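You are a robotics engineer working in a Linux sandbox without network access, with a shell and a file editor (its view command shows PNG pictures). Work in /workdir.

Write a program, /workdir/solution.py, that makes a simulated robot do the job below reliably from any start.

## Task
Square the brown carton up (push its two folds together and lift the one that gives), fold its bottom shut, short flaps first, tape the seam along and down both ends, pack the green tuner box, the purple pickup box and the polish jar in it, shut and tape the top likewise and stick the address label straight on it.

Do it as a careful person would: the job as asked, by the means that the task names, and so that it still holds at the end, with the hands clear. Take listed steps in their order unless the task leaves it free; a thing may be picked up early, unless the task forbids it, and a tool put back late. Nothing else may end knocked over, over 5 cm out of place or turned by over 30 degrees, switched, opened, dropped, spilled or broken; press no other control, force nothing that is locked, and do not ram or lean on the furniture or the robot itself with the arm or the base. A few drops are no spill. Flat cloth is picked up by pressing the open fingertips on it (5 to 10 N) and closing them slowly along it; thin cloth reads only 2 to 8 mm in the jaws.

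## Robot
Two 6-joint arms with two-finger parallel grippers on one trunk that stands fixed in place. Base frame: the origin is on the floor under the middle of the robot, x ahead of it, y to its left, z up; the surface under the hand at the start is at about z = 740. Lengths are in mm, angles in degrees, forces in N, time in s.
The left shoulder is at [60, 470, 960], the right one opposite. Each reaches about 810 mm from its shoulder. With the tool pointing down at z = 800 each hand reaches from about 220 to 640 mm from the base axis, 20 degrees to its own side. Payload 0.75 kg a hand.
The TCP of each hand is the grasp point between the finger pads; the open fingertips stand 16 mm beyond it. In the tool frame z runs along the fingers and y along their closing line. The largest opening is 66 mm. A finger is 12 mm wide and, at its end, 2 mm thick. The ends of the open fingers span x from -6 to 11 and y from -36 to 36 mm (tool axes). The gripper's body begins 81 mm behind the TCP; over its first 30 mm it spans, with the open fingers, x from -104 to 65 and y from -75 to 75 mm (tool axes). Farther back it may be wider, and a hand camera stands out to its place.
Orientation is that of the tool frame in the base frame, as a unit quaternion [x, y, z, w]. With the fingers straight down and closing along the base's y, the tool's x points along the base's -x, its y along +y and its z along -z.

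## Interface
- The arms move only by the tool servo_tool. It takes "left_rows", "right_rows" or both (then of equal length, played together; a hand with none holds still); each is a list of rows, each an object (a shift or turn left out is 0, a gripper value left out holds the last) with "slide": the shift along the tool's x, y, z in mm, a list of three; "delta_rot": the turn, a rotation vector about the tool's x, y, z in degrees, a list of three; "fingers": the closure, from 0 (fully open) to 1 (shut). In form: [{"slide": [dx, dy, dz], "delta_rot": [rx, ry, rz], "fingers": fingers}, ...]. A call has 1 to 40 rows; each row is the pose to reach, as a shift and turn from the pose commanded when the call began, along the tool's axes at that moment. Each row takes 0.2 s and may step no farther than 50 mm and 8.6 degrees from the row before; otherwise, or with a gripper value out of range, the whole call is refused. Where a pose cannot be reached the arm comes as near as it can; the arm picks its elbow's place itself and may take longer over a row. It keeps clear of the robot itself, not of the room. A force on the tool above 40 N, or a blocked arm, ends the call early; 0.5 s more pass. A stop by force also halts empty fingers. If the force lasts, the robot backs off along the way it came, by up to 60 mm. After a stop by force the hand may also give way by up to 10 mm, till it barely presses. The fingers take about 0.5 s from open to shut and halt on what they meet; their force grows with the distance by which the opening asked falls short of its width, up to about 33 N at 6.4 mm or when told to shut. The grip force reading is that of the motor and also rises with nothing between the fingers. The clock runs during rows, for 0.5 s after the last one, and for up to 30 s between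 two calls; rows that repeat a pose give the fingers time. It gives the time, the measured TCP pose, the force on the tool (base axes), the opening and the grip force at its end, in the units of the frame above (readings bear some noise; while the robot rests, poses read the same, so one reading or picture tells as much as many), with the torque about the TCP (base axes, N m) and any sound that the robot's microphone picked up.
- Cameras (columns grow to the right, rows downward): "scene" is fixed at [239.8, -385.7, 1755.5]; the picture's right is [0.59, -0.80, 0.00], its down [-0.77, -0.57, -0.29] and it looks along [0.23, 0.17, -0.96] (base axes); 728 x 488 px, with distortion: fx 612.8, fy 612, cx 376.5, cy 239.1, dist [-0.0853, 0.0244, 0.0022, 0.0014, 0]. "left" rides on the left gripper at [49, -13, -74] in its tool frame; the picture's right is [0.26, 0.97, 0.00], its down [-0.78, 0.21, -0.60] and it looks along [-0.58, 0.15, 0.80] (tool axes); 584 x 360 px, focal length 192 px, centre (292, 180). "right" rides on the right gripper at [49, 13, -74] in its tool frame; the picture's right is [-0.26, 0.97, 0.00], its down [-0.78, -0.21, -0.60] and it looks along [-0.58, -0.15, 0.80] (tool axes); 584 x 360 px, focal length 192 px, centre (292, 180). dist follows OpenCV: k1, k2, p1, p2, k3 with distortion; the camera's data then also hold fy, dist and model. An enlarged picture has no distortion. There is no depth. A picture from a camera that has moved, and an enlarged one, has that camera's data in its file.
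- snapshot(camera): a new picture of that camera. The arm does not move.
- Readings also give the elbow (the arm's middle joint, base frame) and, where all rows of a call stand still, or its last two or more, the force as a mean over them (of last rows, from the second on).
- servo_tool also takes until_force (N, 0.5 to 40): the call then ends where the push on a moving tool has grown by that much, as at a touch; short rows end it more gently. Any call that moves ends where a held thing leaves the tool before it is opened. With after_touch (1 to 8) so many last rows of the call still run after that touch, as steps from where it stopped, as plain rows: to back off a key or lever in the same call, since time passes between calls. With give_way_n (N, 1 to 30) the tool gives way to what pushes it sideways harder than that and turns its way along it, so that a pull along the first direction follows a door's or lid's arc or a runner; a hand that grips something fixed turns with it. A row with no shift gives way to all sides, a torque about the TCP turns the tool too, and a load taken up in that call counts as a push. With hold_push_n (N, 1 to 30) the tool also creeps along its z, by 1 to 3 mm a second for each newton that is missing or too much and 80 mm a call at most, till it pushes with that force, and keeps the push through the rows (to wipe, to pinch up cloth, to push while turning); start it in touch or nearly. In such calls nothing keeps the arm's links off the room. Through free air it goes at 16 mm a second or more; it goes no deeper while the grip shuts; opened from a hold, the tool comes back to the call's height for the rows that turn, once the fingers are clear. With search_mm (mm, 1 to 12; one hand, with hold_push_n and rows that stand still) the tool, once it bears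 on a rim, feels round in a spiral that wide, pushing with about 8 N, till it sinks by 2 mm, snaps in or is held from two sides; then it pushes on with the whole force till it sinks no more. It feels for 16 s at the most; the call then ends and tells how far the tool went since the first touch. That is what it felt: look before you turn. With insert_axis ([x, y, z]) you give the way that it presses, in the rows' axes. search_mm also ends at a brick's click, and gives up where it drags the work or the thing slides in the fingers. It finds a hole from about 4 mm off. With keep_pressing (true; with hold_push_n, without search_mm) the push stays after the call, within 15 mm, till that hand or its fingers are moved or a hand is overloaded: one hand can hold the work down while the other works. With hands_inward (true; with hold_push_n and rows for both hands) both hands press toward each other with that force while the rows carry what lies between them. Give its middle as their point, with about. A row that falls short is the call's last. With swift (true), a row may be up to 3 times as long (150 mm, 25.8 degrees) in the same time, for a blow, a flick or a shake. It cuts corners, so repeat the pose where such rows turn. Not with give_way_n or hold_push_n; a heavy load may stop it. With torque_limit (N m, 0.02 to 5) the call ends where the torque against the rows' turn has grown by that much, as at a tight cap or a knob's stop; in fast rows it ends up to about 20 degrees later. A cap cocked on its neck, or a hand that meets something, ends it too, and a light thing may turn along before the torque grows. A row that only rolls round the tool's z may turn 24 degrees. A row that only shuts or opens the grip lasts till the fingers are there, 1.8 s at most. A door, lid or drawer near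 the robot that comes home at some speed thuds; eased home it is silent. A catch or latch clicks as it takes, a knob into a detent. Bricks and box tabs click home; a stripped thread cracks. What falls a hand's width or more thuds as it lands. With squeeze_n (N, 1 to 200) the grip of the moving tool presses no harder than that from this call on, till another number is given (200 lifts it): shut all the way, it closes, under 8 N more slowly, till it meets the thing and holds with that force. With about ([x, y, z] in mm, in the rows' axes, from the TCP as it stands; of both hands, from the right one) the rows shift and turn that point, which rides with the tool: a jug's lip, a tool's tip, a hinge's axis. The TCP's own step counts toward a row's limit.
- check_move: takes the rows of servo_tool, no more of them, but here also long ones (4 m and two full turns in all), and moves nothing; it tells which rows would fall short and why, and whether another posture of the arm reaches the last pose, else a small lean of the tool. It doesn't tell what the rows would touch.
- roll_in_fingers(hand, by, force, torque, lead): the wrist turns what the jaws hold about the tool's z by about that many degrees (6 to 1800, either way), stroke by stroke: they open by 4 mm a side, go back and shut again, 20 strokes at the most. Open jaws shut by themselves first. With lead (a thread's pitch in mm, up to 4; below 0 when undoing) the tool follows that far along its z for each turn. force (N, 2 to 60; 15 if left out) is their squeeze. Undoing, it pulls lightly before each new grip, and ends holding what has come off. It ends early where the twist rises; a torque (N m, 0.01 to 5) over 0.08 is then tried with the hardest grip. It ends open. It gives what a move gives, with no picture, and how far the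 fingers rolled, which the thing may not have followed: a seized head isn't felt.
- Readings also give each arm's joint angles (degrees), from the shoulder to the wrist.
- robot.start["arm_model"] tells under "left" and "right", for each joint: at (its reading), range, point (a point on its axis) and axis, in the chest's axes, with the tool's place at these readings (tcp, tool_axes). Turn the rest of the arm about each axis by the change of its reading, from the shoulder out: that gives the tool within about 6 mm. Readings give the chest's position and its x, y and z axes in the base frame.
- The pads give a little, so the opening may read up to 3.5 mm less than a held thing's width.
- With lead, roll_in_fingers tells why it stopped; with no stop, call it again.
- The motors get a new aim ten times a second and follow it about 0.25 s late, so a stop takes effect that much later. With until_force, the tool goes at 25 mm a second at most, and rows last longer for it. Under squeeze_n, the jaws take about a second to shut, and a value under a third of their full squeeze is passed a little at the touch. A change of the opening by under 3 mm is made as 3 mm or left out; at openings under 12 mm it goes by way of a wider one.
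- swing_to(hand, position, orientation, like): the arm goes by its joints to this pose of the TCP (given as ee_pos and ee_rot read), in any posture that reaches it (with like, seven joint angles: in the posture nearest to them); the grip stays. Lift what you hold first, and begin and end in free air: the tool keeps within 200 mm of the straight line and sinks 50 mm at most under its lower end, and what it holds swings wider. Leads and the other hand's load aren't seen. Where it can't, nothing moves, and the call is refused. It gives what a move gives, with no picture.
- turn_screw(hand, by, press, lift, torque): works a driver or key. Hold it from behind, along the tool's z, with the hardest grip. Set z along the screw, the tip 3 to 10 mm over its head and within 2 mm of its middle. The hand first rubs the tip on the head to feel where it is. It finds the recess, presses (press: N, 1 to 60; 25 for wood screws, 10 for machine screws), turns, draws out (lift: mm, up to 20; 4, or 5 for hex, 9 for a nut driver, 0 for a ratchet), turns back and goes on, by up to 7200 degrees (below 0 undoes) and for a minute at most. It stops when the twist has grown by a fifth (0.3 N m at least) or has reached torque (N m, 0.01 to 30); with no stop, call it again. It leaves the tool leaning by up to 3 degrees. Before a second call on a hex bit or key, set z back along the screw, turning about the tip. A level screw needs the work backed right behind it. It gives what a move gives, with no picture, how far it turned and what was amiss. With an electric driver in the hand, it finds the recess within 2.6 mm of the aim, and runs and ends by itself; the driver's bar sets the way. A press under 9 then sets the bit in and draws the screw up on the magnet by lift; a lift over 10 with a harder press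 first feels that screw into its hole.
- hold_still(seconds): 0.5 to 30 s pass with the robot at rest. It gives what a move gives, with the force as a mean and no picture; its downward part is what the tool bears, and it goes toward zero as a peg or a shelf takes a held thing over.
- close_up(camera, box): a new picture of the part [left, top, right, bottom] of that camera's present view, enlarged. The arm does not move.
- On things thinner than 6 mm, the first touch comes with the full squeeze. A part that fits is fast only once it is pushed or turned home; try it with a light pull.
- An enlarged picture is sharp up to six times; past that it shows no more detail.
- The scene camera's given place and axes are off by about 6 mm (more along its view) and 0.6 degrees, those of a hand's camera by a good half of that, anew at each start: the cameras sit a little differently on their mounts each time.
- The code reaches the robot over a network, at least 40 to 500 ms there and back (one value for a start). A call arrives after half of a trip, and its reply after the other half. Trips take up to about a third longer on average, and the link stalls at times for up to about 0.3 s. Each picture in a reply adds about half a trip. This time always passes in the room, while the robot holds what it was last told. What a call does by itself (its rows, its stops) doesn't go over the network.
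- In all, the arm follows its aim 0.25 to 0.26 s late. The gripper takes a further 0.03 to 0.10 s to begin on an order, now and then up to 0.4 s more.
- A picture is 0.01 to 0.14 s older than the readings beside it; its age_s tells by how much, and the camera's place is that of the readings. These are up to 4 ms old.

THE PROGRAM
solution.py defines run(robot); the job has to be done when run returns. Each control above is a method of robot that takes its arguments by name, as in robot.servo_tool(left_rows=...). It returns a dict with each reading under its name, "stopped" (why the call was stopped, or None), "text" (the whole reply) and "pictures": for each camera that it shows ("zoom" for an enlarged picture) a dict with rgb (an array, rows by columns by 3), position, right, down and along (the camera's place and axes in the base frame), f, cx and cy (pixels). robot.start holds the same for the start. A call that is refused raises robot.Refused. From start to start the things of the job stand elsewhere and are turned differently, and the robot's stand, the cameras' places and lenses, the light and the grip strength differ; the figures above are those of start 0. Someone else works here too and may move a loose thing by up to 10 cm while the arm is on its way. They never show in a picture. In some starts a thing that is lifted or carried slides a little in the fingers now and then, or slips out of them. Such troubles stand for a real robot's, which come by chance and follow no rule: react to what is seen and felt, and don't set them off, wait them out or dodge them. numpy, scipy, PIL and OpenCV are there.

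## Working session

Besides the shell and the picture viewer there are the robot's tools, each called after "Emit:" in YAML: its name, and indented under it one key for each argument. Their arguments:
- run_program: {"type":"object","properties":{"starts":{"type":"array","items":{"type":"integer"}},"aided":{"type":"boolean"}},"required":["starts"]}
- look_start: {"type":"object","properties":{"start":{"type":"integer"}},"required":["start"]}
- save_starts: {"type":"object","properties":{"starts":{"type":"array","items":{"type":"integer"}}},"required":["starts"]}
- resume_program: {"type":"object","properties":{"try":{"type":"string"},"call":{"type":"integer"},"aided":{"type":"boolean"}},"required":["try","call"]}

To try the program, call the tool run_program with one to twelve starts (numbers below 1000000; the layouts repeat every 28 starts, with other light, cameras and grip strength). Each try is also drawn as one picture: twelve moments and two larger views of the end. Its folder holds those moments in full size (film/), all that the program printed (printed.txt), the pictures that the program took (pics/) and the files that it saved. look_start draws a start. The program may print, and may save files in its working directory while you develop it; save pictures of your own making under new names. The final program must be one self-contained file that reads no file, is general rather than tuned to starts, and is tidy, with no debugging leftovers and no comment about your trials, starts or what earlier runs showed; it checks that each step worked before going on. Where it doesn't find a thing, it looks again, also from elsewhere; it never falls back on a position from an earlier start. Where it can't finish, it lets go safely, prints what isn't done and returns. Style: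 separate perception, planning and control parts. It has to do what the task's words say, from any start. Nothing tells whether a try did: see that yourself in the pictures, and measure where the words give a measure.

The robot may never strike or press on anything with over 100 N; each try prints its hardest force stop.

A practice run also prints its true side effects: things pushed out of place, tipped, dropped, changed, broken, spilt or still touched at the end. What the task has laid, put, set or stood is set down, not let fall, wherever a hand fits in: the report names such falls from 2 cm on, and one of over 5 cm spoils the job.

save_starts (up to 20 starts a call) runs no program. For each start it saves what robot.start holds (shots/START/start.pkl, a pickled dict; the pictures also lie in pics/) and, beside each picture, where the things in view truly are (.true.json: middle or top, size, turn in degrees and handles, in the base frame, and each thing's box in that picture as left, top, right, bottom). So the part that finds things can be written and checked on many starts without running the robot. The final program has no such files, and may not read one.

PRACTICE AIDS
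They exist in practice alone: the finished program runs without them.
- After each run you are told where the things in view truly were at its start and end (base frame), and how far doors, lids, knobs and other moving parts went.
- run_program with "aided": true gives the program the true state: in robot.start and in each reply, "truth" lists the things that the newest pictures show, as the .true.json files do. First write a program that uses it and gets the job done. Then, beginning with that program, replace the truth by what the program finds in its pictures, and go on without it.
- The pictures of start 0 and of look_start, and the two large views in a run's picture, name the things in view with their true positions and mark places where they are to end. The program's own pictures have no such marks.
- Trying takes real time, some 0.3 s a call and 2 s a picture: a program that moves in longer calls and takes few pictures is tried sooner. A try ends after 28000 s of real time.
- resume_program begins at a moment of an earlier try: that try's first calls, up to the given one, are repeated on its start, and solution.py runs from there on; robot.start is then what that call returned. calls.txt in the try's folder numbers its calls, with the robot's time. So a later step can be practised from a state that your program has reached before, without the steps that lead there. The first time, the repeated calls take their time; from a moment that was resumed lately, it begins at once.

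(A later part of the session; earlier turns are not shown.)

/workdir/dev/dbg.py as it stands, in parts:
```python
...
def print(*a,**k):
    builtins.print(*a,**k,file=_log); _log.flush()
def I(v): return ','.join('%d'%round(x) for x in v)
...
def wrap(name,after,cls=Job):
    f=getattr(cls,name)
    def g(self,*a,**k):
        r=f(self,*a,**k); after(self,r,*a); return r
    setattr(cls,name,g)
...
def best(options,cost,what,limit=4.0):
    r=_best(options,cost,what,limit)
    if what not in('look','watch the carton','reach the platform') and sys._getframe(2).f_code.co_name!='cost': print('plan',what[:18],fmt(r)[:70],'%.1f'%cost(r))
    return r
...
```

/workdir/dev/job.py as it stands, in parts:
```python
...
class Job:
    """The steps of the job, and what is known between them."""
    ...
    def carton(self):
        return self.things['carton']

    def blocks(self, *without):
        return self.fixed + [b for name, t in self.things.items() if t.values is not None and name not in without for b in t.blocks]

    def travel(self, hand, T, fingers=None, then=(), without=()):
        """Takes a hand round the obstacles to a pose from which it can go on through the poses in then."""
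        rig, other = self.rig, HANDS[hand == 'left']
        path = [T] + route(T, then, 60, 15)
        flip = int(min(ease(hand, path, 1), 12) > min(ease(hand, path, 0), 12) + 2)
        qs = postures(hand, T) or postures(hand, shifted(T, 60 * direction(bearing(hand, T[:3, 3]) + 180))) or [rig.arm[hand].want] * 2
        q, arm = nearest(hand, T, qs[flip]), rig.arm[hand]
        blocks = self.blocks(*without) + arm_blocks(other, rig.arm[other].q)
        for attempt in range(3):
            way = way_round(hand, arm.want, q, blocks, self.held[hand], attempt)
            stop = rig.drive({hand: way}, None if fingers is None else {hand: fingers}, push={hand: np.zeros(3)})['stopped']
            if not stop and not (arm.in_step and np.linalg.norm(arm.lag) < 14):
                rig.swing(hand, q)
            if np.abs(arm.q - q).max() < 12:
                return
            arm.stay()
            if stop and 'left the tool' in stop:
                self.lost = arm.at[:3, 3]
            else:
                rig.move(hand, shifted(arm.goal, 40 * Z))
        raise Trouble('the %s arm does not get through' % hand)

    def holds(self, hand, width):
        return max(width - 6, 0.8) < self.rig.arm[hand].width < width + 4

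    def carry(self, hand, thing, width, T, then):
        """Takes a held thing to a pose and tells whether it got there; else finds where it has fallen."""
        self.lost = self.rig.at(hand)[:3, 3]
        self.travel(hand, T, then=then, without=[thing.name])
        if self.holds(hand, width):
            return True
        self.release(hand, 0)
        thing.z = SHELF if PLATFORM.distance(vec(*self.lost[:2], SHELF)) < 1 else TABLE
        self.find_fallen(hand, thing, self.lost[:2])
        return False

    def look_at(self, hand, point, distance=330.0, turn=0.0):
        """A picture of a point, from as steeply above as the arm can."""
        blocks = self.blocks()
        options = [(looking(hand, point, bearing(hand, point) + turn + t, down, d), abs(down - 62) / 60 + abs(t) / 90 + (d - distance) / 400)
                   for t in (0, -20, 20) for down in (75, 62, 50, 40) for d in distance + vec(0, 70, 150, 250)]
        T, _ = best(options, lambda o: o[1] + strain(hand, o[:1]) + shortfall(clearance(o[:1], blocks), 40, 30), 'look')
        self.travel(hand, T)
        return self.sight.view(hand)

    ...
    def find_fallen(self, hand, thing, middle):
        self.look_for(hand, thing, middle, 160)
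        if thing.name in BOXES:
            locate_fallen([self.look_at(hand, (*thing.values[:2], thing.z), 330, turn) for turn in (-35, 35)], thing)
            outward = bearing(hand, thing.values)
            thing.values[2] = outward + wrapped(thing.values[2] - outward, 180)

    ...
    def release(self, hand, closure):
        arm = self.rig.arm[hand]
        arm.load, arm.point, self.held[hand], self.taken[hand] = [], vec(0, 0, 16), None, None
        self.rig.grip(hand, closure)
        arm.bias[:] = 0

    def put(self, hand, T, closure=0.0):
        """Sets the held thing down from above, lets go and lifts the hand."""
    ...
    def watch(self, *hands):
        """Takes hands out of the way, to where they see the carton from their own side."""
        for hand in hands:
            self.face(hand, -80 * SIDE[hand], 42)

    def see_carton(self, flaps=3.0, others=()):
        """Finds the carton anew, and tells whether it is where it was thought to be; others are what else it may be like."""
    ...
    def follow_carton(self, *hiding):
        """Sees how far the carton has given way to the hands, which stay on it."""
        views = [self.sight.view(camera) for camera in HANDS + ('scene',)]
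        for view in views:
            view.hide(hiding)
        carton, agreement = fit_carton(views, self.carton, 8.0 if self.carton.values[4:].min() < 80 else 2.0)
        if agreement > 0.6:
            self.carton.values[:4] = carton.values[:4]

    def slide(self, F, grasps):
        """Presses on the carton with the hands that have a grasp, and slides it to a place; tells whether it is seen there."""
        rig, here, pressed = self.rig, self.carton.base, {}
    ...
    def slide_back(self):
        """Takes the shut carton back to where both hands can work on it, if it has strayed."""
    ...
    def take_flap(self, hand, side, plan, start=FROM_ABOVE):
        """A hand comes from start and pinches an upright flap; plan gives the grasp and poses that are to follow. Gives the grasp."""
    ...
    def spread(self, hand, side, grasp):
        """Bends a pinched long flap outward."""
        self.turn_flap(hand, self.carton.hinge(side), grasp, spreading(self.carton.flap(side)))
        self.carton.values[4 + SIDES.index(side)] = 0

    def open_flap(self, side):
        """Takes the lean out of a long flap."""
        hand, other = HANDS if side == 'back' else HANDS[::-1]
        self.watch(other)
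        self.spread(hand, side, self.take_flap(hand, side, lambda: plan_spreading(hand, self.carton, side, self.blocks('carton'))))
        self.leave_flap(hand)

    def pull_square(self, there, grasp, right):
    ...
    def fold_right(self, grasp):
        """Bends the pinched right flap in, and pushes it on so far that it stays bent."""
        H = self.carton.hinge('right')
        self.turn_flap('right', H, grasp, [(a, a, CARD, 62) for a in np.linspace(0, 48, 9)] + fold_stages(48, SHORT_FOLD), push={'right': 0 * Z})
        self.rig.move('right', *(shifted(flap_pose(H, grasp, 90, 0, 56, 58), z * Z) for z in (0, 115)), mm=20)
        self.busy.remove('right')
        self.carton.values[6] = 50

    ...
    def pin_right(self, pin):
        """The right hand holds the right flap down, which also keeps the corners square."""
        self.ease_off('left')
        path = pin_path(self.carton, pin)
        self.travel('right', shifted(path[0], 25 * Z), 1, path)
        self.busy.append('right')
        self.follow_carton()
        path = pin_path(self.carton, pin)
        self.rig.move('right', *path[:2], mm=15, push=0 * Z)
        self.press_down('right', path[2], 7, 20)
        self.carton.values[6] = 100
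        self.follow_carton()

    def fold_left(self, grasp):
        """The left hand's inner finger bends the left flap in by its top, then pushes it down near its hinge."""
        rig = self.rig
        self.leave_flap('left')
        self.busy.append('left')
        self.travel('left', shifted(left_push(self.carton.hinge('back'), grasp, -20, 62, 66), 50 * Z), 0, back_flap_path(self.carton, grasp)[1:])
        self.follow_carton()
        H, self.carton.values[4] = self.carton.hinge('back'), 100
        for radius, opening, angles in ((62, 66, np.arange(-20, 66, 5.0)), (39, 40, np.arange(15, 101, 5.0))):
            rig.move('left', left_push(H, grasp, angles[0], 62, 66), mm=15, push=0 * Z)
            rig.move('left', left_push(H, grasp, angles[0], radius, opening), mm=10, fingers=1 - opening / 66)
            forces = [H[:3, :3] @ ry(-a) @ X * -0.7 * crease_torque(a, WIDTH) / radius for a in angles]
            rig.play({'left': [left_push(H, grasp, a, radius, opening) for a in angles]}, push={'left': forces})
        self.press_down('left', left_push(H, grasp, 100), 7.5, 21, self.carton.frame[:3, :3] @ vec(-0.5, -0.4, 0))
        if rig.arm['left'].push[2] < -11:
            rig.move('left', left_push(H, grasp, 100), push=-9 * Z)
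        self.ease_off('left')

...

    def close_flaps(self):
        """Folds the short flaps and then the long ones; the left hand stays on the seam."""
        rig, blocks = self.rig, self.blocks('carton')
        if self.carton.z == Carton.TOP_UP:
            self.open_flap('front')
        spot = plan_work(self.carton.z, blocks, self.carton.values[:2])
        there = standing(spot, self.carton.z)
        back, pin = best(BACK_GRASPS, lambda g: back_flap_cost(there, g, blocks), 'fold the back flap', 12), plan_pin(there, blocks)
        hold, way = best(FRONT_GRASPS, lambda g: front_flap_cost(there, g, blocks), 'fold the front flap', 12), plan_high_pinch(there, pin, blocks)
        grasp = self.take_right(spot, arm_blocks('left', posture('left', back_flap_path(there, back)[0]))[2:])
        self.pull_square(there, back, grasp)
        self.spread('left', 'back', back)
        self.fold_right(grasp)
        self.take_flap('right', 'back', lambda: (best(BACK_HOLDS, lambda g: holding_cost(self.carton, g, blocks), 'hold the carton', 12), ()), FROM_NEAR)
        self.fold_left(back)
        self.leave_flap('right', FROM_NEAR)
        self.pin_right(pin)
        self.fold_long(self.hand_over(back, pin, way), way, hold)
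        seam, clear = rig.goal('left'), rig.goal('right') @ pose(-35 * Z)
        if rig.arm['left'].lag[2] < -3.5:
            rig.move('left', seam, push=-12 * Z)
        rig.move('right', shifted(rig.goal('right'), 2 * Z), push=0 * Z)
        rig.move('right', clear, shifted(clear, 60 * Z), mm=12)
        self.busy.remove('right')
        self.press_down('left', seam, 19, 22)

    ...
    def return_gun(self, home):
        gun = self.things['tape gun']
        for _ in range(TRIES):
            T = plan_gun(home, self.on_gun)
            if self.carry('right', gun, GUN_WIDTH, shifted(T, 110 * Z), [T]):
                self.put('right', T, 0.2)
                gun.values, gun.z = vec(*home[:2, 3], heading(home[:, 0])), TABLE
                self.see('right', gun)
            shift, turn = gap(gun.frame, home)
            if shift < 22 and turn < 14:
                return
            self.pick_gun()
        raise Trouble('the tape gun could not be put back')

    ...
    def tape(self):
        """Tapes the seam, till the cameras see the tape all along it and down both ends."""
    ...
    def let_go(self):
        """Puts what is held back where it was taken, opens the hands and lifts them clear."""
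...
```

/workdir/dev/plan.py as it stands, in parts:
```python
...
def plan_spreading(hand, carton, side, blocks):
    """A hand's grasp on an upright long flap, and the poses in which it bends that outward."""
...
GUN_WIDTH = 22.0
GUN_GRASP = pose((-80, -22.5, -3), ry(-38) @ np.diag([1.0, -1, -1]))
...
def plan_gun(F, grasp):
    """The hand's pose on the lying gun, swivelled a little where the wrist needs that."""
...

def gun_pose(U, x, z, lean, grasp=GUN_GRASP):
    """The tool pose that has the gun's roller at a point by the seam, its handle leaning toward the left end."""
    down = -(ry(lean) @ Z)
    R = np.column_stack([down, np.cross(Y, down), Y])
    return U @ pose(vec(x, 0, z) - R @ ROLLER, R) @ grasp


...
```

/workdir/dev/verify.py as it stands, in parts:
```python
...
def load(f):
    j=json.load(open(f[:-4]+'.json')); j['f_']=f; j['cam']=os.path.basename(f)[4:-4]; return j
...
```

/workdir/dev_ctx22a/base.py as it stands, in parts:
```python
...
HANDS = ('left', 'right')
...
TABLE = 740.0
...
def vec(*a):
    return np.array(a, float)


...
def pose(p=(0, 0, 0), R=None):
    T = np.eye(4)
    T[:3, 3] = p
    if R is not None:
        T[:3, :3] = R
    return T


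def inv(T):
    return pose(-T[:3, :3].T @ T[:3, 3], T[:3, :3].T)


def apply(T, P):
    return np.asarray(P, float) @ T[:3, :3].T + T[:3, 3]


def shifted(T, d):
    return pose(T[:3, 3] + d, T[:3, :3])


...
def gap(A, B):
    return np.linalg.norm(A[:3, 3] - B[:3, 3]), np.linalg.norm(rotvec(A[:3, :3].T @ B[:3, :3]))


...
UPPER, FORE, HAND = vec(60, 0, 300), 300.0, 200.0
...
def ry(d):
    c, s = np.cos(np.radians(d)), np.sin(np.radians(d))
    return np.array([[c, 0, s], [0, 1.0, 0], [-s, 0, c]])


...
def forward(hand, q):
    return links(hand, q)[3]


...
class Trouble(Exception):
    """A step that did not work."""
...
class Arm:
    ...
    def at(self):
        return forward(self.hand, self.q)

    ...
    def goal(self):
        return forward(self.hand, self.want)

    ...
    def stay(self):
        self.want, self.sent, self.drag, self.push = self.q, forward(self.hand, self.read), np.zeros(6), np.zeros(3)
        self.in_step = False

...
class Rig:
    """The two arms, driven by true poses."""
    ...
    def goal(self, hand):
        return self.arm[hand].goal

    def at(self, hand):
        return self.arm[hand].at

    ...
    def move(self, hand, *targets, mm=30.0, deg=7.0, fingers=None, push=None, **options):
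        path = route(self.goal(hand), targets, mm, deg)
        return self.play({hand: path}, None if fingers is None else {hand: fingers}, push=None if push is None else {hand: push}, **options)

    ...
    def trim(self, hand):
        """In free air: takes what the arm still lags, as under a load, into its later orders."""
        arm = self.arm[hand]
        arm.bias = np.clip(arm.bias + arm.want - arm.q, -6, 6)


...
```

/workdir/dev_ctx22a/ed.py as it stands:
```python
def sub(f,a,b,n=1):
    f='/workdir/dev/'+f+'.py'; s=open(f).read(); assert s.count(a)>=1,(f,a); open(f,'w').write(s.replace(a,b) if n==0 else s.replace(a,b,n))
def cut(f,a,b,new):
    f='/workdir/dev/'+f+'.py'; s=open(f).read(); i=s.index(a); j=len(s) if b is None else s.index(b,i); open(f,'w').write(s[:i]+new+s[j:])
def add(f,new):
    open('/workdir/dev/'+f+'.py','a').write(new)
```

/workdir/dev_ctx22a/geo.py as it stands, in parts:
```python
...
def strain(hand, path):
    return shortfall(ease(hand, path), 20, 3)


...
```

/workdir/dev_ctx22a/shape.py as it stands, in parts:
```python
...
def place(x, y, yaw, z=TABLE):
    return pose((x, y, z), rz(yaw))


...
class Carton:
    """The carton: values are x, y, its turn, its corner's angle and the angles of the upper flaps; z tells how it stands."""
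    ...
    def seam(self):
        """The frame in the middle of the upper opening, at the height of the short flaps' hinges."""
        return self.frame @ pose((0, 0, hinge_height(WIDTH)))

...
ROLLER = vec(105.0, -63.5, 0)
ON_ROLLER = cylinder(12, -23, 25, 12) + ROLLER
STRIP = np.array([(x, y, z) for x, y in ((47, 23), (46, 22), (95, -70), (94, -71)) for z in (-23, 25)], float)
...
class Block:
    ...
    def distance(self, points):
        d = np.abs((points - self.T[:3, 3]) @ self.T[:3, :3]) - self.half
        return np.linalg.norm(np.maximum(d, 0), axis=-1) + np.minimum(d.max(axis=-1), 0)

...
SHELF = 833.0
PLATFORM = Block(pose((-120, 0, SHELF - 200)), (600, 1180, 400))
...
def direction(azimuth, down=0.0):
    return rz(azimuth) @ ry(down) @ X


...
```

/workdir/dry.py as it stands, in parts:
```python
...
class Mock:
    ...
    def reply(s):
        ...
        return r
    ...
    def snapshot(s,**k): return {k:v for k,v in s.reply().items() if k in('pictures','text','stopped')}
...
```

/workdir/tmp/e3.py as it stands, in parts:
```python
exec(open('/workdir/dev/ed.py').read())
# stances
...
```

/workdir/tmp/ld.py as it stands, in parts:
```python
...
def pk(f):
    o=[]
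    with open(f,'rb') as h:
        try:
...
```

View /workdir/tmp/m.jpg

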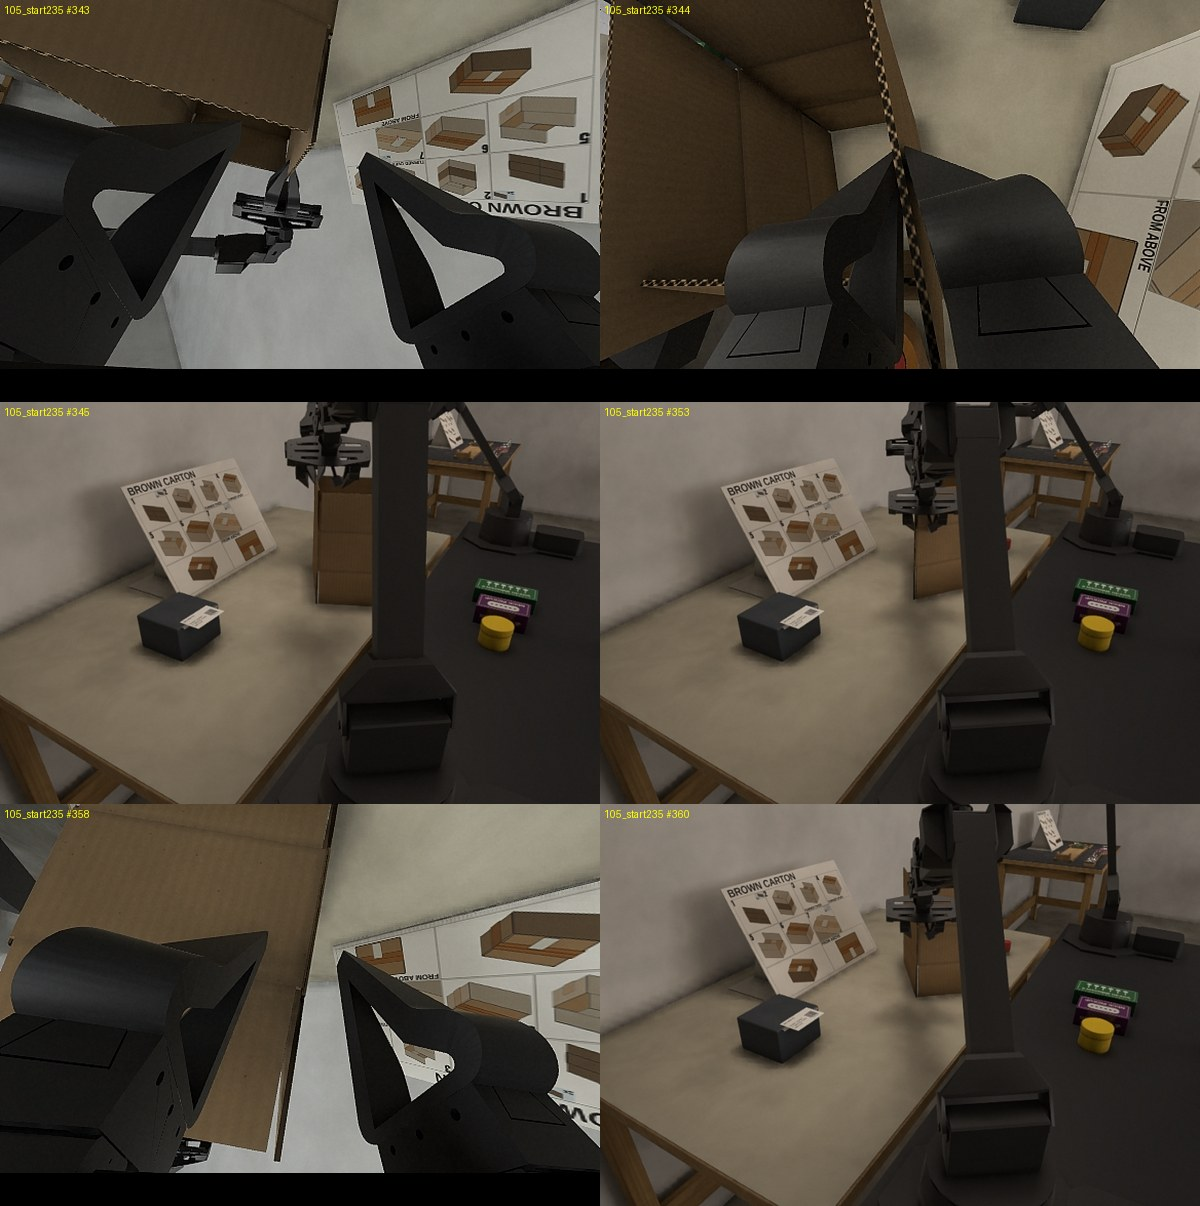

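```bash
cd /workdir && for d in runs/105* runs/099* runs/097*; do echo -n "$(basename $d): "; grep -h "follow #\|^\[fold_left\|FAILED" $d/log.txt | awk '{ if ($1=="follow") printf "%s ", $3; else if ($1=="FAILED") printf "F "; else printf "| "}'; echo; done; cat dev/main.py; sed -n '/def let_go/,$p' dev/job.py; sed -n '/^def fit_carton/,/^def fit_gun/p' dev/find.py; sed -n 1,24p dev/job.py
```

```text
105_start225: 0.72 | 0.48 0.85 0.85 0.73 0.85 0.86 | 0.87 0.96 0.95 0.90 0.85 0.92 
105_start226: 0.90 | 0.45 0.97 0.96 0.71 0.87 0.74 | 0.82 0.90 0.87 0.91 0.83 0.88 
105_start227: 0.95 | 0.42 0.86 0.69 0.88 0.87 0.65 | 0.84 0.89 0.78 0.84 0.83 F 
105_start228: 0.91 | 0.55 0.78 0.86 0.67 0.82 0.95 | 0.91 0.98 0.96 0.87 0.90 0.80 
105_start229: 0.80 | 0.46 0.90 0.64 0.71 0.65 0.87 | 0.83 0.83 0.88 0.85 0.79 0.77 
105_start232: 0.79 | 0.52 0.78 0.77 0.70 0.79 F 
105_start234: 0.78 | 0.54 0.85 0.84 0.69 0.81 0.91 | 0.80 0.91 0.87 0.89 0.84 0.83 
105_start235: 0.86 | 0.49 0.31 0.00 0.14 0.00 F 
105_start237: 0.88 | 0.64 0.85 0.88 0.78 0.81 F 
105_start238: 0.93 | 0.52 0.95 0.93 0.75 0.92 0.90 | 0.96 0.97 0.86 0.91 0.90 0.80 
105_start239: 0.76 | 0.52 0.85 0.93 0.77 0.82 0.80 0.89 | 0.84 0.84 0.90 0.88 0.79 F 
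105_start240: 0.82 | 0.57 0.79 0.93 0.70 0.88 0.90 | 0.76 0.91 0.92 0.79 0.86 0.83 
099_start16: 0.97 | 0.66 0.88 0.97 0.75 0.72 0.89 | 0.80 0.95 0.96 0.89 0.89 0.87 
099_start29: 0.84 | 0.89 0.91 0.84 0.81 0.85 0.87 | 0.85 0.92 0.83 0.86 0.83 0.83 
099_start30: 0.86 | 0.47 0.96 0.91 0.61 0.87 0.84 | 0.83 0.82 0.88 0.88 0.86 0.85 
099_start31: 0.89 | 0.42 0.89 0.69 0.86 0.81 0.69 | 0.84 0.91 0.89 0.86 0.79 0.82 
099_start35: 0.86 | 0.55 0.86 0.85 0.66 0.82 F 
099_start42: 0.86 | 0.32 0.87 0.94 0.78 0.96 0.85 | 0.86 0.94 0.88 0.84 0.87 0.82 
099_start43: 0.84 | 0.50 0.91 0.91 0.76 0.89 0.92 | 0.82 0.85 0.98 0.93 0.91 0.92 
099_start50: F 
099_start54: 0.85 | 0.65 0.91 0.83 0.82 0.86 0.87 | 0.84 0.88 0.81 0.91 0.84 0.89 
099_start84: 0.81 | 0.84 0.88 0.81 0.92 0.93 0.90 | 0.82 0.85 0.76 0.86 0.83 0.85 
097_start17: 0.87 | 0.56 0.91 0.75 0.59 0.88 0.89 | 0.89 0.96 0.81 0.92 0.85 0.90 
097_start21: 0.85 | 0.45 0.84 0.87 0.60 0.86 0.87 | 0.83 0.90 0.83 0.78 0.81 0.77 
097_start22: F 
097_start23: 0.81 | 0.52 0.82 0.86 0.64 0.68 0.89 | 0.74 0.92 0.87 0.88 0.82 0.79 
097_start24: 0.86 | 0.87 0.91 0.89 0.72 0.89 0.83 | 0.82 0.86 0.87 0.74 0.89 0.86 
097_start25: 0.92 | 0.48 0.96 0.93 0.85 0.90 0.87 | 0.85 0.88 0.90 0.82 0.72 0.83 
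097_start26: 0.89 | 0.66 0.92 0.64 0.65 0.84 0.94 | 0.87 0.91 0.86 0.90 0.84 0.86 
097_start27: 0.86 | 0.73 0.90 0.92 0.81 0.80 0.87 0.93 | 0.77 0.90 0.89 0.88 0.84 0.78 
097_start56: 0.72 | 0.49 0.86 0.79 0.73 F 
097_start6: 0.96 | 0.84 0.93 0.94 0.52 0.85 0.93 | 0.83 0.99 0.97 0.78 0.88 0.88 0.82 0.87 
STEPS = [(Job.survey, 'finding the things'), (Job.clear_table, 'making room'), (Job.square_up, 'squaring the carton up'),
         (Job.stand_up, 'standing it up'), (Job.close_flaps, 'folding its bottom shut'), (Job.tape, 'taping its bottom'),
         (Job.turn_over, 'turning it over'), (Job.pack, 'packing'), (Job.close_flaps, 'folding its top shut'),
         (Job.tape, 'taping its top'), (Job.label, 'sticking the label on')]


def run(robot):
    job = Job(robot)
    for i, (step, _) in enumerate(STEPS):
        try:
            step(job)
        except (Trouble, ValueError, robot.Refused) as trouble:
            job.flaws.append('%s (%s)' % (', '.join(words for _, words in STEPS[i:]), trouble))
            try:
                job.let_go()
            except (Trouble, robot.Refused) as other:
                job.flaws.append('letting go (%s)' % other)
            break
    print('Not done: ' + '; '.join(job.flaws) if job.flaws else 'The carton is packed, taped and labelled.')
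    def let_go(self):
        """Puts what is held back where it was taken, opens the hands and lifts them clear."""
        for hand, T in self.taken.items():
            if T is None:
                self.rig.grip(hand, 0.3, push={hand: 0 * Z}, loose=True)
            self.rig.move(hand, shifted(self.rig.goal(hand), 70 * Z), mm=12, push=0 * Z, loose=True)
        for hand, T in self.taken.items():
            if T is not None:
                self.travel(hand, shifted(T, 90 * Z), then=[T])
                self.put(hand, T)
def fit_carton(views, guess, flaps=3.0):
    """The carton that best matches the views, near a guess whose flaps' angles are known that well; and how well it does."""
    lying = guess.z == Carton.LYING
    model = Model(guess.parts, guess.values, [25, 25, 10, 15 if lying else 4 if guess.z == Carton.BOTTOM_UP else 1, *np.broadcast_to(flaps, 4)], views)
    fit([model], (20, 14, 9, 6, 4, 3, 3))
    return Carton(model.values, guess.z), model.agreement if model.seen > 40 else 0.0


def fit_gun(views, hand, grasp):
OVERVIEWS = {'left': [((440, 150), -30, 65, 480), ((430, -230), -75, 48, 600), ((430, -230), -50, 45, 520, -50),
                      ((430, -230), -100, 42, 570, 40), ((430, -230), -75, 45, 520, 150), ((430, -120), -50, 65, 480, -110)],
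             'right': [((430, -230), 20, 60, 520), ((430, -230), 75, 45, 520), ((430, -230), -15, 48, 480, -20),
                       ((430, -230), 40, 75, 470, -60), ((430, -230), 50, 52, 470, 140), ((440, -560), -10, 65, 480)]}
REGIONS = {'flat carton': ((430, -140), (200, 220)), 'tape gun': ((480, -570), (220, 260)), 'label feeder': ((570, 110), (220, 230)),
           'leaflet': ((690, -170), (150, 220))}
TRIES = 5
SQUEEZE = 13.0
STORE = ((10, -82), (10, 0), (10, 82))


class Job:
    """The steps of the job, and what is known between them."""

    def __init__(self, robot):
        self.rig = Rig(robot)
        self.sight = Sight(self.rig)
        self.things = dict(things_of_the_job(), carton=Carton())
        self.fixed = [Block(pose((600, 0, 780)), (900, 2400, 100)), Block(pose((760, -150, 880)), (400, 700, 280))]
        self.held, self.taken, self.lost = dict.fromkeys(HANDS), dict.fromkeys(HANDS), None
        self.busy, self.views, self.flaws, self.on_gun = [], [], [], GUN_GRASP

    @property
    def carton(self):
```

```bash
cd /workdir && grep -h "^\[lift_fold\|square_up done" -A1 runs/105*/log.txt runs/099*/log.txt runs/097*/log.txt | grep -c "lift_fold"; for d in runs/105* runs/099* runs/097*; do echo -n "$(basename $d): "; grep -h -A1 "^\[lift_fold" $d/log.txt | grep -o "wall [-0-9]*" | tr '\n' ' '; grep -h "^   ![0-9]* stopped.*force" $d/log.txt | sed -E 's/ +!([0-9]+).*\((.).*hand\).*at ([0-9]+) N.*one/ #\1 \2 \3N/' | cut -c1-50 | tr '\n' ';'; echo; done; cat final.py; cat mk.py
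```

```text
35
105_start225: wall 72 
105_start226: wall 71 
105_start227: wall 71 
105_start228: wall 72 
105_start229: wall 70 
105_start232: wall 70 
105_start234: wall 70 
105_start235: wall 5 wall 32 wall 20 wall 72  #176 r 40N < lift_fold square_up run; #239 l 41N < both bend_corners lift_fold; #362 r 49N < press_down pin_right; #372 r 40N < take_over hand_over; #377 r 40N < take_over hand_over;
105_start237: wall 71 
105_start238: wall 2 wall 70 
105_start239: wall 71 
105_start240: wall 71 
099_start16: wall 70 
099_start29: wall 72 
099_start30: wall 74 
099_start31: wall 71 
099_start35: wall 70 
099_start42: wall 70 
099_start43: wall 72 
099_start50: 
099_start54: wall 70 
099_start84: wall 71  #506 l 40N;
097_start17: wall 73 
097_start21: wall 71 
097_start22: wall 70 
097_start23: wall 72 
097_start24: wall 70 
097_start25: wall 72 
097_start26: wall 71  #186 r 40N;
097_start27: wall 70  #562 l 40N;
097_start56: wall 71 
097_start6: wall 71 
#!/usr/bin/env python3
"""final.py -> solution.py without the development part"""
src='\n\n'.join(open('/workdir/dev/'+a+'.py').read().rstrip('\n')+'\n' for a in 'base shape eye find geo plan job main'.split())
open('/workdir/solution.py','w').write(src)
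compile(src,'solution.py','exec')
print(len(src.split('\n')),'lines')
#!/usr/bin/env python3
"""mk.py stage,stage,... [extra files] [@try_start:stage] [-v] -> solution.py"""
import sys,glob,pickle,base64
files='base shape eye find geo plan job dbg'.split(); res=None; tail=''
for a in sys.argv[2:]:
    if a.startswith('@'): res=a[1:].split(':')
    elif '=' in a:
        n,st=a.split('='); tail+='BY_START[%r]=%r\n'%(tuple(pickle.load(open('/workdir/shots/%s/start.pkl'%n,'rb'))['left_ee_pos']),st.split(','))
    elif a=='-v': tail+='VERBOSE=True\n'
    else: files.append(a)
src='\n\n'.join(open('/workdir/dev/'+a+'.py').read() for a in files)+'\nSTAGES=%r\n'%sys.argv[1].split(',')+tail
if res:
    t,s=res[0].split('_'); d='/workdir/runs/%03d_start%s'%(int(t),s); best=None
    with open(d+'/states.pkl','rb') as f:
        try:
            while True:
                st=pickle.load(f)
                if st['name']==res[1].rstrip('1') and not (best and res[1].endswith('1')): best=st
        except EOFError: pass
    print('resume',d,'state n',best['n'],'first call',open(d+'/calls.txt').readline().strip())
    src+='RESUME=%r\n'%base64.b64encode(pickle.dumps(best))
open('/workdir/solution.py','w').write(src)
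compile(src,'solution.py','exec')
```

```bash
cd /workdir && cat > tmp/fl.py <<'E'
exec(open('/workdir/tmp/ld.py').read())
out=[]
for d in sorted(glob.glob('/workdir/runs/105*')+glob.glob('/workdir/runs/099*')+glob.glob('/workdir/runs/097*')):
    mv=[m for m in pk(d+'/moves.pkl') if m['h']=='left']
    s=os.path.basename(d)+' '
    for i in range(3,len(mv)-1):
        if abs(mv[i]['w']-40)<1.5 and mv[i-1]['w']>64 and abs(mv[i+1]['w']-40)<2.5:
            for m in (mv[i-2],mv[i+1]):
                W,A=forward('left',m['want']),forward('left',m['q']); l=W[:3,3]-A[:3,3]
                s+='%3d,%3d,%3d  '%(l@direction(30),l@direction(120),l[2])
            s+='| '
    print(s)
E
python3 dev/t9.py "exec(open('/workdir/tmp/fl.py').read())"; grep -n "def plan_spreading" -B1 -A16 dev/plan.py; grep -n "def spreading" -A6 dev/plan.py; grep -n "def left_push" -A10 dev/plan.py; grep -n "def arm_blocks" -A14 dev/*.py | cut -c1-190
```

```text
097_start17   0,  0, -7   -1, -1, -2  |   0,  0, -5    0,  0, -4  | 
097_start21   0,  0, -8   -1,  0,-10  |   0,  0, -5    0,  0, -1  | 
097_start22 
097_start23   0,  0, -6   -2, -1,  0  |  -1,  0, -6    0,  0,  0  | 
097_start24   0,  0, -8    0,  0, -6  |   0,  0, -5    1, -1,  0  | 
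097_start25   0,  0, -6   -2, -2, -1  |   0,  0, -3    0, -2,  2  | 
097_start26   0,  0, -9    0, -2,  0  |   0,  0, -9    0,  0, -4  | 
097_start27   0, -1, -8   -1,  0,-16  |  -1,  0, -7    0,  0, -9  | 
097_start56   0, -1, -8    0, -2, -1  | 
097_start6   0,  0, -8    0, -3,  2  |   1,  0, -7    0,  0, -4  | 
099_start16   0,  0, -9   -2, -1, -4  |   0,  0, -7    0,  0, -5  | 
099_start29   1,  0, -7   -1,  0,-14  |   0,  0, -5    0,  0, -2  | 
099_start30   0, -1, -6   -1, -2,  1  |   1,  0, -5    0,  0, -2  | 
099_start31   1,  0, -8   -1,  0, -1  |   0,  0, -9   -1,  0,-12  | 
099_start35   0,  0,-10    0, -1,  0  | 
099_start42   0, -2,-11   -1, -2, -4  |   0,  0, -8    1,  0, -1  | 
099_start43   0,  0, -6    0, -1,  0  |   0,  0, -7    0,  0, -4  | 
099_start50 
099_start54   0,  0, -8    0, -1,  1  |   0,  1, -6    0,  0, -3  | 
099_start84   0,  0, -8    0,  0,-12  |   0,  0, -7    0,  0, -4  | 
105_start225   0, -1, -7    0, -1,  0  |   0,  0, -6   -1,  0, -4  | 
105_start226   2,  0, -7    0, -1,  0  |   0,  0, -5    2,  0,  0  | 
105_start227   1,  0, -8    0, -2,  0  |   0,  0, -6   -2,  0,-12  | 
105_start228   0,  0, -7    0, -2,  1  |   0,  0, -6    0,  0,  0  | 
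105_start229   0, -1, -8    0, -2,  0  |   0,  0, -5    0,  0, -3  | 
105_start232   2, -1,-11    0,  0, -9  | 
105_start234   1,  0, -8   -1,  0, -8  |   0,  1, -7    0,  0, -2  | 
105_start235  13, -2, -5    7, -5,  4  | 
105_start237   0,  0, -8   -1, -2,  1  | 
105_start238   0, -1,-10    0, -2, -2  |  -2,  0, -7    0, -2, -3  | 
105_start239   0, -1, -8    0, -2, -1  |   0,  0, -6    0,  0, -5  | 
105_start240   0, -1, -8   -1, -2, -5  |   0,  0, -7    0, -1, -1  | 
275-
276:def plan_spreading(hand, carton, side, blocks):
277-    """A hand's grasp on an upright long flap, and the poses in which it bends that outward."""
278-    H, rows = carton.hinge(side), spreading(carton.flap(side))[::2]
279-
280-    def cost(grasp):
281-        path = [flap_pose(H, grasp, 0, 0, height=135)] + [flap_pose(H, grasp, *row) for row in rows]
282-        return strain(hand, path) + shortfall(clearance(path, blocks, 46), 40, 10) + grasp[0] / 300 + grasp[1] / 100
283-
284-    grasp = best([(along, lean, roll) for along in (0, 30, 55, 80) for lean in (0, 15, 30, 45) for roll in (0, 180)], cost, 'take a long flap', 12)
285-    return grasp, [flap_pose(H, grasp, *row) for row in rows]
286-
287-
288-BACK_HOLDS = [(-105, 30, 180), (-105, 15, 180), (-80, 15, 180), (-30, -30, 180), (-30, -45, 180)]
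289-
290-
291-def holding_cost(carton, grasp, blocks):
292-    """The right hand holds the carton by its back flap, in line with the push on the left one."""
214:def spreading(lean):
215-    """Rows that bend a long flap outward till it keeps no lean: one of a degree or two bars the short flaps."""
216-    most = 12 + 0.8 * np.clip(lean - 2, 0, 15)
217-    return [(a, a, CARD, 62) for a in (0, -most / 2, -most, -most, -most / 2, -1)]
218-
219-
220-def body_block(carton):
234:def left_push(H, grasp, angle, radius=39.0, opening=40.0):
235-    """The inner fingertip on the outside of the left short flap, while the outer one passes outside the back flap."""
236-    return shifted(lever_pose(H, grasp, 0, opening), H[:3, :3] @ (ry(-angle) @ vec(6, 0.75 * opening - 24.25, radius) - ry(-100) @ vec(6, 0, 39)))
237-
238-
239-def low_pinch(H, grasp, angle, opening=CARD, back=0.0):
240-    """The left hand on the foot of the back flap; or with its outer finger lifted off that, and drawn back."""
241-    T = flap_pose(H, grasp, angle, angle, height=4) @ pose((0, 0, -back))
242-    return shifted(T, ((CARD - opening) / 3 + min(back / 3, 8)) * H[:3, :3] @ rot(X, -angle) @ Y)
243-
244-
dev/shape.py:166:def arm_blocks(hand, q):
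dev/shape.py-167-    upper, fore, _, tool = links(hand, q)
dev/shape.py-168-    return [Block(upper @ pose((15, 0, 150)), (110, 80, 380)), Block(fore @ pose((0, 0, 150)), (70, 75, 340)),
dev/shape.py-169-            Block(tool @ pose((-19, 0, -105)), (172, 50, 75)), Block(tool @ pose((0, 0, -85)), (52, 152, 30)),
dev/shape.py-170-            Block(tool @ pose((0, 0, -28)), (44, 100, 88)), Block(tool @ pose((0, 0, -165)), (66, 60, 130))]
dev/shape.py-171-
dev/shape.py-172-
dev/shape.py-173-def direction(azimuth, down=0.0):
dev/shape.py-174-    return rz(azimuth) @ ry(down) @ X
dev/shape.py-175-
dev/shape.py-176-
dev/shape.py-177-def level(azimuth, down, roll=0.0):
dev/shape.py-178-    """Tool axes with the fingers pointing this way and the jaws level, the camera under them; then rolled."""
dev/shape.py-179-    return aim(direction(azimuth, down), direction(azimuth + 90)) @ rz(roll)
dev/shape.py-180-
```

```bash
cd /workdir && cp -r dev dev_ctx23a && python3 - <<'E'
exec(open('/workdir/dev/ed.py').read())
sub('job',"""            if np.abs(arm.q - q).max() < 12:
                return
            arm.stay()
            if stop and 'left the tool' in stop:
                self.lost = arm.at[:3, 3]
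            else:
                rig.move(hand, shifted(arm.goal, 40 * Z))
""","""            if stop and 'left the tool' in stop:
                self.lost = apply(arm.at, Z if self.held[hand] is None else self.held[hand].mean(0))
                if self.held[hand] is not None:
                    return
            if np.abs(arm.q - q).max() < 12:
                return
            arm.stay()
            rig.move(hand, shifted(arm.goal, 40 * Z))
""")
sub('plan',"""def gun_pose(U, x, z, lean, grasp=GUN_GRASP):""","""def plan_laying(F, grasp):
    \"\"\"The hand's poses that bring the gun down head first, so that it lies level in the fingers only just over its place.\"\"\"
    T = plan_gun(F, grasp)
    nose = T @ inv(grasp) @ pose(NOSE)

    def path(tilt):
        rows = [(tilt, 110), (tilt, 60), (tilt * 2 / 3, 55), (tilt / 3, 50), (0, 45), (0, 0)]
        return [shifted(nose @ pose(R=ry(turn)) @ inv(nose) @ T, height * Z) for turn, height in rows]

    return path(best(range(0, 50, 7), lambda tilt: strain('right', path(tilt)) + ((49 - tilt) / 40) ** 2, 'lay the tape gun down', 14))


def gun_pose(U, x, z, lean, grasp=GUN_GRASP):""")
sub('shape',"ON_ROLLER =","NOSE = vec(118.0, -56, -29)\nON_ROLLER =")
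E
cat dev/ed.py; cat all.sh; python3 - <<'E'
import json,glob
f=sorted(glob.glob('/workdir/shots/0/pics/*.true.json'))
for x in f:
    t=json.load(open(x)); t=t if isinstance(t,list) else t.get('things')
    for k in t:
        if 'gun' in k['name']: print(k)
E
ls shots | tr '\n' ' '; grep -n "self.carry\|\.lost" dev/job.py
```

```text
def sub(f,a,b,n=1):
    f='/workdir/dev/'+f+'.py'; s=open(f).read(); assert s.count(a)>=1,(f,a); open(f,'w').write(s.replace(a,b) if n==0 else s.replace(a,b,n))
def cut(f,a,b,new):
    f='/workdir/dev/'+f+'.py'; s=open(f).read(); i=s.index(a); j=len(s) if b is None else s.index(b,i); open(f,'w').write(s[:i]+new+s[j:])
def add(f,new):
    open('/workdir/dev/'+f+'.py','a').write(new)
#!/bin/bash
./mk.py survey,clear_table,square_up,stand_up,close_flaps,tape,turn_over,pack,close_flaps,tape,label "$@"; ./names.py | grep -E "UNDEF|unknown attrs: \{"
0 1 10 11 12 13 14 15 16 17 18 19 2 20 21 22 23 24 25 26 27 3 4 5 6 7 8 9 20:        self.held, self.taken, self.lost = dict.fromkeys(HANDS), dict.fromkeys(HANDS), None
44:                self.lost = apply(arm.at, Z if self.held[hand] is None else self.held[hand].mean(0))
58:        self.lost = self.rig.at(hand)[:3, 3]
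63:        thing.z = SHELF if PLATFORM.distance(vec(*self.lost[:2], SHELF)) < 1 else TABLE
64:        self.find_fallen(hand, thing, self.lost[:2])
187:            if self.carry('left', thing, thing.size[1], shifted(T, 60 * Z), [T]):
632:            if self.carry('right', self.things['tape gun'], GUN_WIDTH, gun_pose(U, *GUN_SHOWN[0]), path):
640:            if self.carry('right', gun, GUN_WIDTH, shifted(T, 110 * Z), [T]):
840:            if not self.carry('right', thing, thing.size[1], way_in(aside)[0], way_in(aside)):
```

```bash
cd /workdir && python3 - <<'E'
exec(open('/workdir/dev/ed.py').read())
cut('job',"            if stop and 'left the tool' in stop:","        raise Trouble('the %s arm does not get through'","""            slipped = stop and 'left the tool' in stop
            if slipped:
                self.lost = arm.at[:3, 3]
            if np.abs(arm.q - q).max() < 12:
                return
            arm.stay()
            if not slipped:
                rig.move(hand, shifted(arm.goal, 40 * Z))
""")
cut('job',"    def carry(self","    def look_at",'''    def carry(self, hand, thing, width, T, then, onward=()):
        """Takes a held thing to a pose, and slowly through the onward ones. Tells whether it got there; else finds where it has fallen."""
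        self.lost = T[:3, 3]
        self.travel(hand, T, then=then, without=[thing.name])
        if onward and self.holds(hand, width):
            self.rig.trim(hand)
            self.rig.move(hand, *onward, mm=15, deg=4)
        if self.holds(hand, width):
            return True
        self.release(hand, 0)
        thing.z = SHELF if PLATFORM.distance(vec(*self.lost[:2], SHELF)) < 1 else TABLE
        self.find_fallen(hand, thing, self.lost[:2])
        return False

''')
sub('job',"""            T = plan_gun(home, self.on_gun)
            if self.carry('right', gun, GUN_WIDTH, shifted(T, 110 * Z), [T]):
                self.put('right', T, 0.2)
""","""            first, *path, T = plan_laying(home, self.on_gun)
            if self.carry('right', gun, GUN_WIDTH, first, path + [T], path):
                self.put('right', T, 0.2)
""")
E
grep -h "red tape gun" -A25 shots/3/pics/000_scene.true.json | head -40 | tr -d ' \n'; echo; grep -n "def put" -A10 dev/job.py; ls shots/3 shots/3/pics
```

```text
172:    def put(self, hand, T, closure=0.0):
173-        """Sets the held thing down from above, lets go and lifts the hand."""
174-        rig, start = self.rig, self.rig.goal(hand)
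175-        rig.trim(hand)
176-        for height, step in ((12, 20), (-2, 5)):
177-            if rig.arm[hand].width > 3:
178-                rig.move(hand, shifted(T, height * Z), mm=step)
179-        self.release(hand, closure)
180-        rig.move(hand, shifted(T, max(start[2, 3] - T[2, 3], 60) * Z), mm=15)
181-
182-    def store(self, thing, spot):
shots/3:
pics
start.pkl

shots/3/pics:
000_left.json
000_left.png
000_left.true.json
000_right.json
000_right.png
000_right.true.json
000_scene.json
000_scene.png
000_scene.true.json
```

```bash
cd /workdir && python3 - <<'E'
exec(open('/workdir/dev/ed.py').read())
sub('job',"""        self.lost = T[:3, 3]
        self.travel(hand, T, then=then, without=[thing.name])
        if onward and self.holds(hand, width):
            self.rig.trim(hand)
""","""        self.lost = self.rig.at(hand)[:3, 3]
        self.travel(hand, T, then=then, without=[thing.name])
        if onward and self.holds(hand, width):
            self.lost = onward[-1][:3, 3]
""")
sub('job',"""                self.put('right', T, 0.2)
""","""                self.put('right', T, 0.2)
                self.rig.move('right', shifted(T, 110 * Z))
""")
# checks and second try in close_flaps
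sub('job','''        """Sees how far the carton has given way to the hands, which stay on it."""''','''        """Sees how far the carton has given way to the hands, which stay on it; gives how well the views agree with its shape."""''')
sub('job',"""            self.carton.values[:4] = carton.values[:4]

""","""            self.carton.values[:4] = carton.values[:4]
        return agreement

""")
sub('job',"""        self.carton.values[6] = 100
        self.follow_carton()
""","""        self.carton.values[6] = 100
        if self.follow_carton() < 0.4:
            raise Trouble('the short flaps are not down')
""")
sub('job',"""for a in angles]}, push={'left': forces})
""","""for a in angles]}, push={'left': forces})
            if rig.arm['left'].lag @ H[:3, 1] > 7:
                raise Trouble('the left flap is jammed')
""")
sub('job',"""        hand, other = HANDS if side == 'back' else HANDS[::-1]
        self.watch(other)
        self.spread(hand, side, self.take_flap(hand, side, lambda: plan_spreading(hand, self.carton, side, self.blocks('carton'))))
""","""        hand, other = HANDS if side == 'back' else HANDS[::-1]
        if other not in self.busy:
            self.watch(other)
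        self.spread(hand, side, self.take_flap(hand, side, lambda: plan_spreading(hand, self.carton, side, self.blocks('carton'))))
""")
sub('job','''    def close_flaps(self):
        """Folds the short flaps and then the long ones; the left hand stays on the seam."""
''','''    def close_flaps(self):
        """Folds the upper flaps shut; where that goes wrong, lets them spring up and begins again."""
        for attempt in range(2):
            try:
                return self.fold_flaps(attempt > 0)
            except Trouble:
                self.let_go()
                self.watch(*HANDS)
                self.carton.values[4:] = 15
                self.see_carton(20.0, [Carton((*self.carton.values[:2], self.carton.values[2] + 90 - a, a, 15, 0, 15, 0), self.carton.z) for a in (70, 110)])
        self.fold_flaps(True)

    def fold_flaps(self, again):
        """Folds the short flaps and then the long ones; the left hand stays on the seam."""
''')
sub('job',"""        self.fold_right(grasp)
""","""        self.fold_right(grasp)
        if again and self.carton.z == Carton.BOTTOM_UP:
            self.open_flap('front')
""")
sub('job',"""            self.rig.move(hand, shifted(self.rig.goal(hand), 70 * Z), mm=12, push=0 * Z, loose=True)
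""","""            self.rig.move(hand, shifted(self.rig.goal(hand), 100 * Z), mm=12, push=0 * Z, loose=True)
        self.busy = []
""")
E
grep -n "def hinge" -A12 dev/shape.py; grep -n "^SIDES" dev/shape.py; grep -n "open_flap" dev/job.py
cat > dev/xg.py <<'E'
FLAGS=set()
def x_old(j): FLAGS.add('old')
def x_inject(j): FLAGS.add('inject')
def x_inject2(j): FLAGS.add('inject2')
def in_hand(tag):
    rig=JOB.rig; r=rig.robot.snapshot(camera='right'); t=TRUTH.get('red tape gun'); A=rig.at('right'); s=''
    if t and t['n']==rig.robot.n:
        s='c %s y%s t%s'%(I(apply(inv(A@inv(GUN_GRASP)),t['centre'])),t.get('yaw'),t.get('tilt'))+' model t%.0f'%np.degrees(np.arccos((A@inv(GUN_GRASP))[2,2]))
    print('   HAND',tag,'#%d'%rig.robot.n,s,'w %.1f f %.1f'%(rig.reply['right_grip_width'],rig.reply['right_gripper_force']),'z %.0f'%A[2,3])
wrap('pick_gun',lambda j,r,*a:in_hand('picked'))
wrap('see_gun',lambda j,r,*a:in_hand('shown'))
wrap('climb_off',lambda j,r,*a:in_hand('off'))
wrap('end_tape',lambda j,r,*a:in_hand('cut'))
_put=Job.put
def put(self,hand,T,closure=0.0):
    if closure: in_hand('put')
    _put(self,hand,T,closure)
Job.put=put
_laying=plan_laying
def plan_laying(F,grasp):
    if 'old' in FLAGS: T=plan_gun(F,grasp); return [shifted(T,110*Z),T]
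    return _laying(F,grasp)
_return=Job.return_gun
def return_gun(self,home):
    FLAGS.add('ret')
    try: _return(self,home)
    finally:
        FLAGS.discard('ret'); t=TRUTH.get('red tape gun',{}); print('   returned',I(gap(self.things['tape gun'].frame,home)),t.get('centre'),t.get('yaw'),t.get('tilt'))
Job.return_gun=return_gun
_drive2=Rig.drive
def _d2(self,joints,*a,**k):
    qs=joints.get('right',[])
    if 'ret' in FLAGS and len(qs)>24 and JOB.held['right'] is not None:
        for part in (qs[:-16],qs[-16:-8],qs[-8:]):
            r=_drive2(self,{'right':part},*a,**k); in_hand('way')
            if r['stopped']: break
        return r
    return _drive2(self,joints,*a,**k)
Rig.drive=_d2
def x_tape(j):
    for _ in range(3):
        j.tape()
        j.slide_back()
def inject(flag):
    def f(j,r,*a):
        if flag in FLAGS: FLAGS.discard(flag); print('INJECT',flag); raise Trouble('injected')
    return f
wrap('fold_left',inject('inject')); wrap('pin_right',inject('inject2'))
E
sed -n '/^def hinge_height/,/^class Carton/p' dev/shape.py | head -50
```

```text
41:def hinge_height(length):
42-    return 51.0 if length == LENGTH else 47.0
43-
44-
45-def carton_solids(K, corner, upper, lower):
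46-    """The twelve panels of the carton; upper and lower give the angles by which its flaps are folded in."""
47-    out = []
48-    for (F, length), up, down in zip(wall_frames(corner), upper, lower):
49-        h = hinge_height(length)
50-        out.append(apply(K @ F, cuboid((length, CARD, 2 * h))))
51-        for k, angle in ((1, up), (-1, down)):
52-            c, s = np.cos(np.radians(angle)), np.sin(np.radians(angle))
53-            panel = cuboid((length - 3, CARD, FLAP), (0, 0, FLAP / 2)) @ np.array([[1, 0, 0], [0, c, -s], [0, s, c]])
--
90:    def hinge(self, side):
91-        """The frame on an upper flap's hinge: x along it, y inward, z up."""
92-        F, length = wall_frames(self.values[3])[SIDES.index(side)]
93-        return self.frame @ F @ pose((0, 0, hinge_height(length)))
94-
95-    @property
96-    def solids(self):
97-        return carton_solids(self.frame, self.values[3], self.values[4:], [90.0 * (self.z == self.TOP_UP)] * 4)
98-
99-    def parts(self, values):
100-        return {'brown': Carton(values, self.z).solids}
101-
102-    @property
27:SIDES = ('left', 'front', 'right', 'back')
436:    def open_flap(self, side):
606:            self.open_flap('front')
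616:            self.open_flap('front')
882:                self.open_flap(side)
def hinge_height(length):
    return 51.0 if length == LENGTH else 47.0


def carton_solids(K, corner, upper, lower):
    """The twelve panels of the carton; upper and lower give the angles by which its flaps are folded in."""
    out = []
    for (F, length), up, down in zip(wall_frames(corner), upper, lower):
        h = hinge_height(length)
        out.append(apply(K @ F, cuboid((length, CARD, 2 * h))))
        for k, angle in ((1, up), (-1, down)):
            c, s = np.cos(np.radians(angle)), np.sin(np.radians(angle))
            panel = cuboid((length - 3, CARD, FLAP), (0, 0, FLAP / 2)) @ np.array([[1, 0, 0], [0, c, -s], [0, s, c]])
            out.append(apply(K @ F, (panel + (0, 0, h)) * (1, 1, k)))
    return out


def lying_frame(x, y, yaw, corner):
    """The carton's frame when its front wall lies at this place on the table, the bottom flaps toward the robot."""
    c, s = WIDTH / 2 * np.cos(np.radians(corner)), WIDTH / 2 * np.sin(np.radians(corner))
    return place(x, y, yaw) @ pose((0, -c, CARD + s), np.column_stack([Y, -Z, -X]))


class Carton:
```

Emit:
save_starts:
  starts: [232,237,227,239,241,245]

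```text
shots/232: start.pkl, pics/000_scene.true.json, pics/000_right.true.json, pics/000_left.true.json
shots/237: start.pkl, pics/000_scene.true.json, pics/000_right.true.json, pics/000_left.true.json
shots/227: start.pkl, pics/000_scene.true.json, pics/000_right.true.json, pics/000_left.true.json
shots/239: start.pkl, pics/000_scene.true.json, pics/000_right.true.json, pics/000_left.true.json
shots/241: start.pkl, pics/000_scene.true.json, pics/000_right.true.json, pics/000_left.true.json
shots/245: start.pkl, pics/000_scene.true.json, pics/000_right.true.json, pics/000_left.true.json
```

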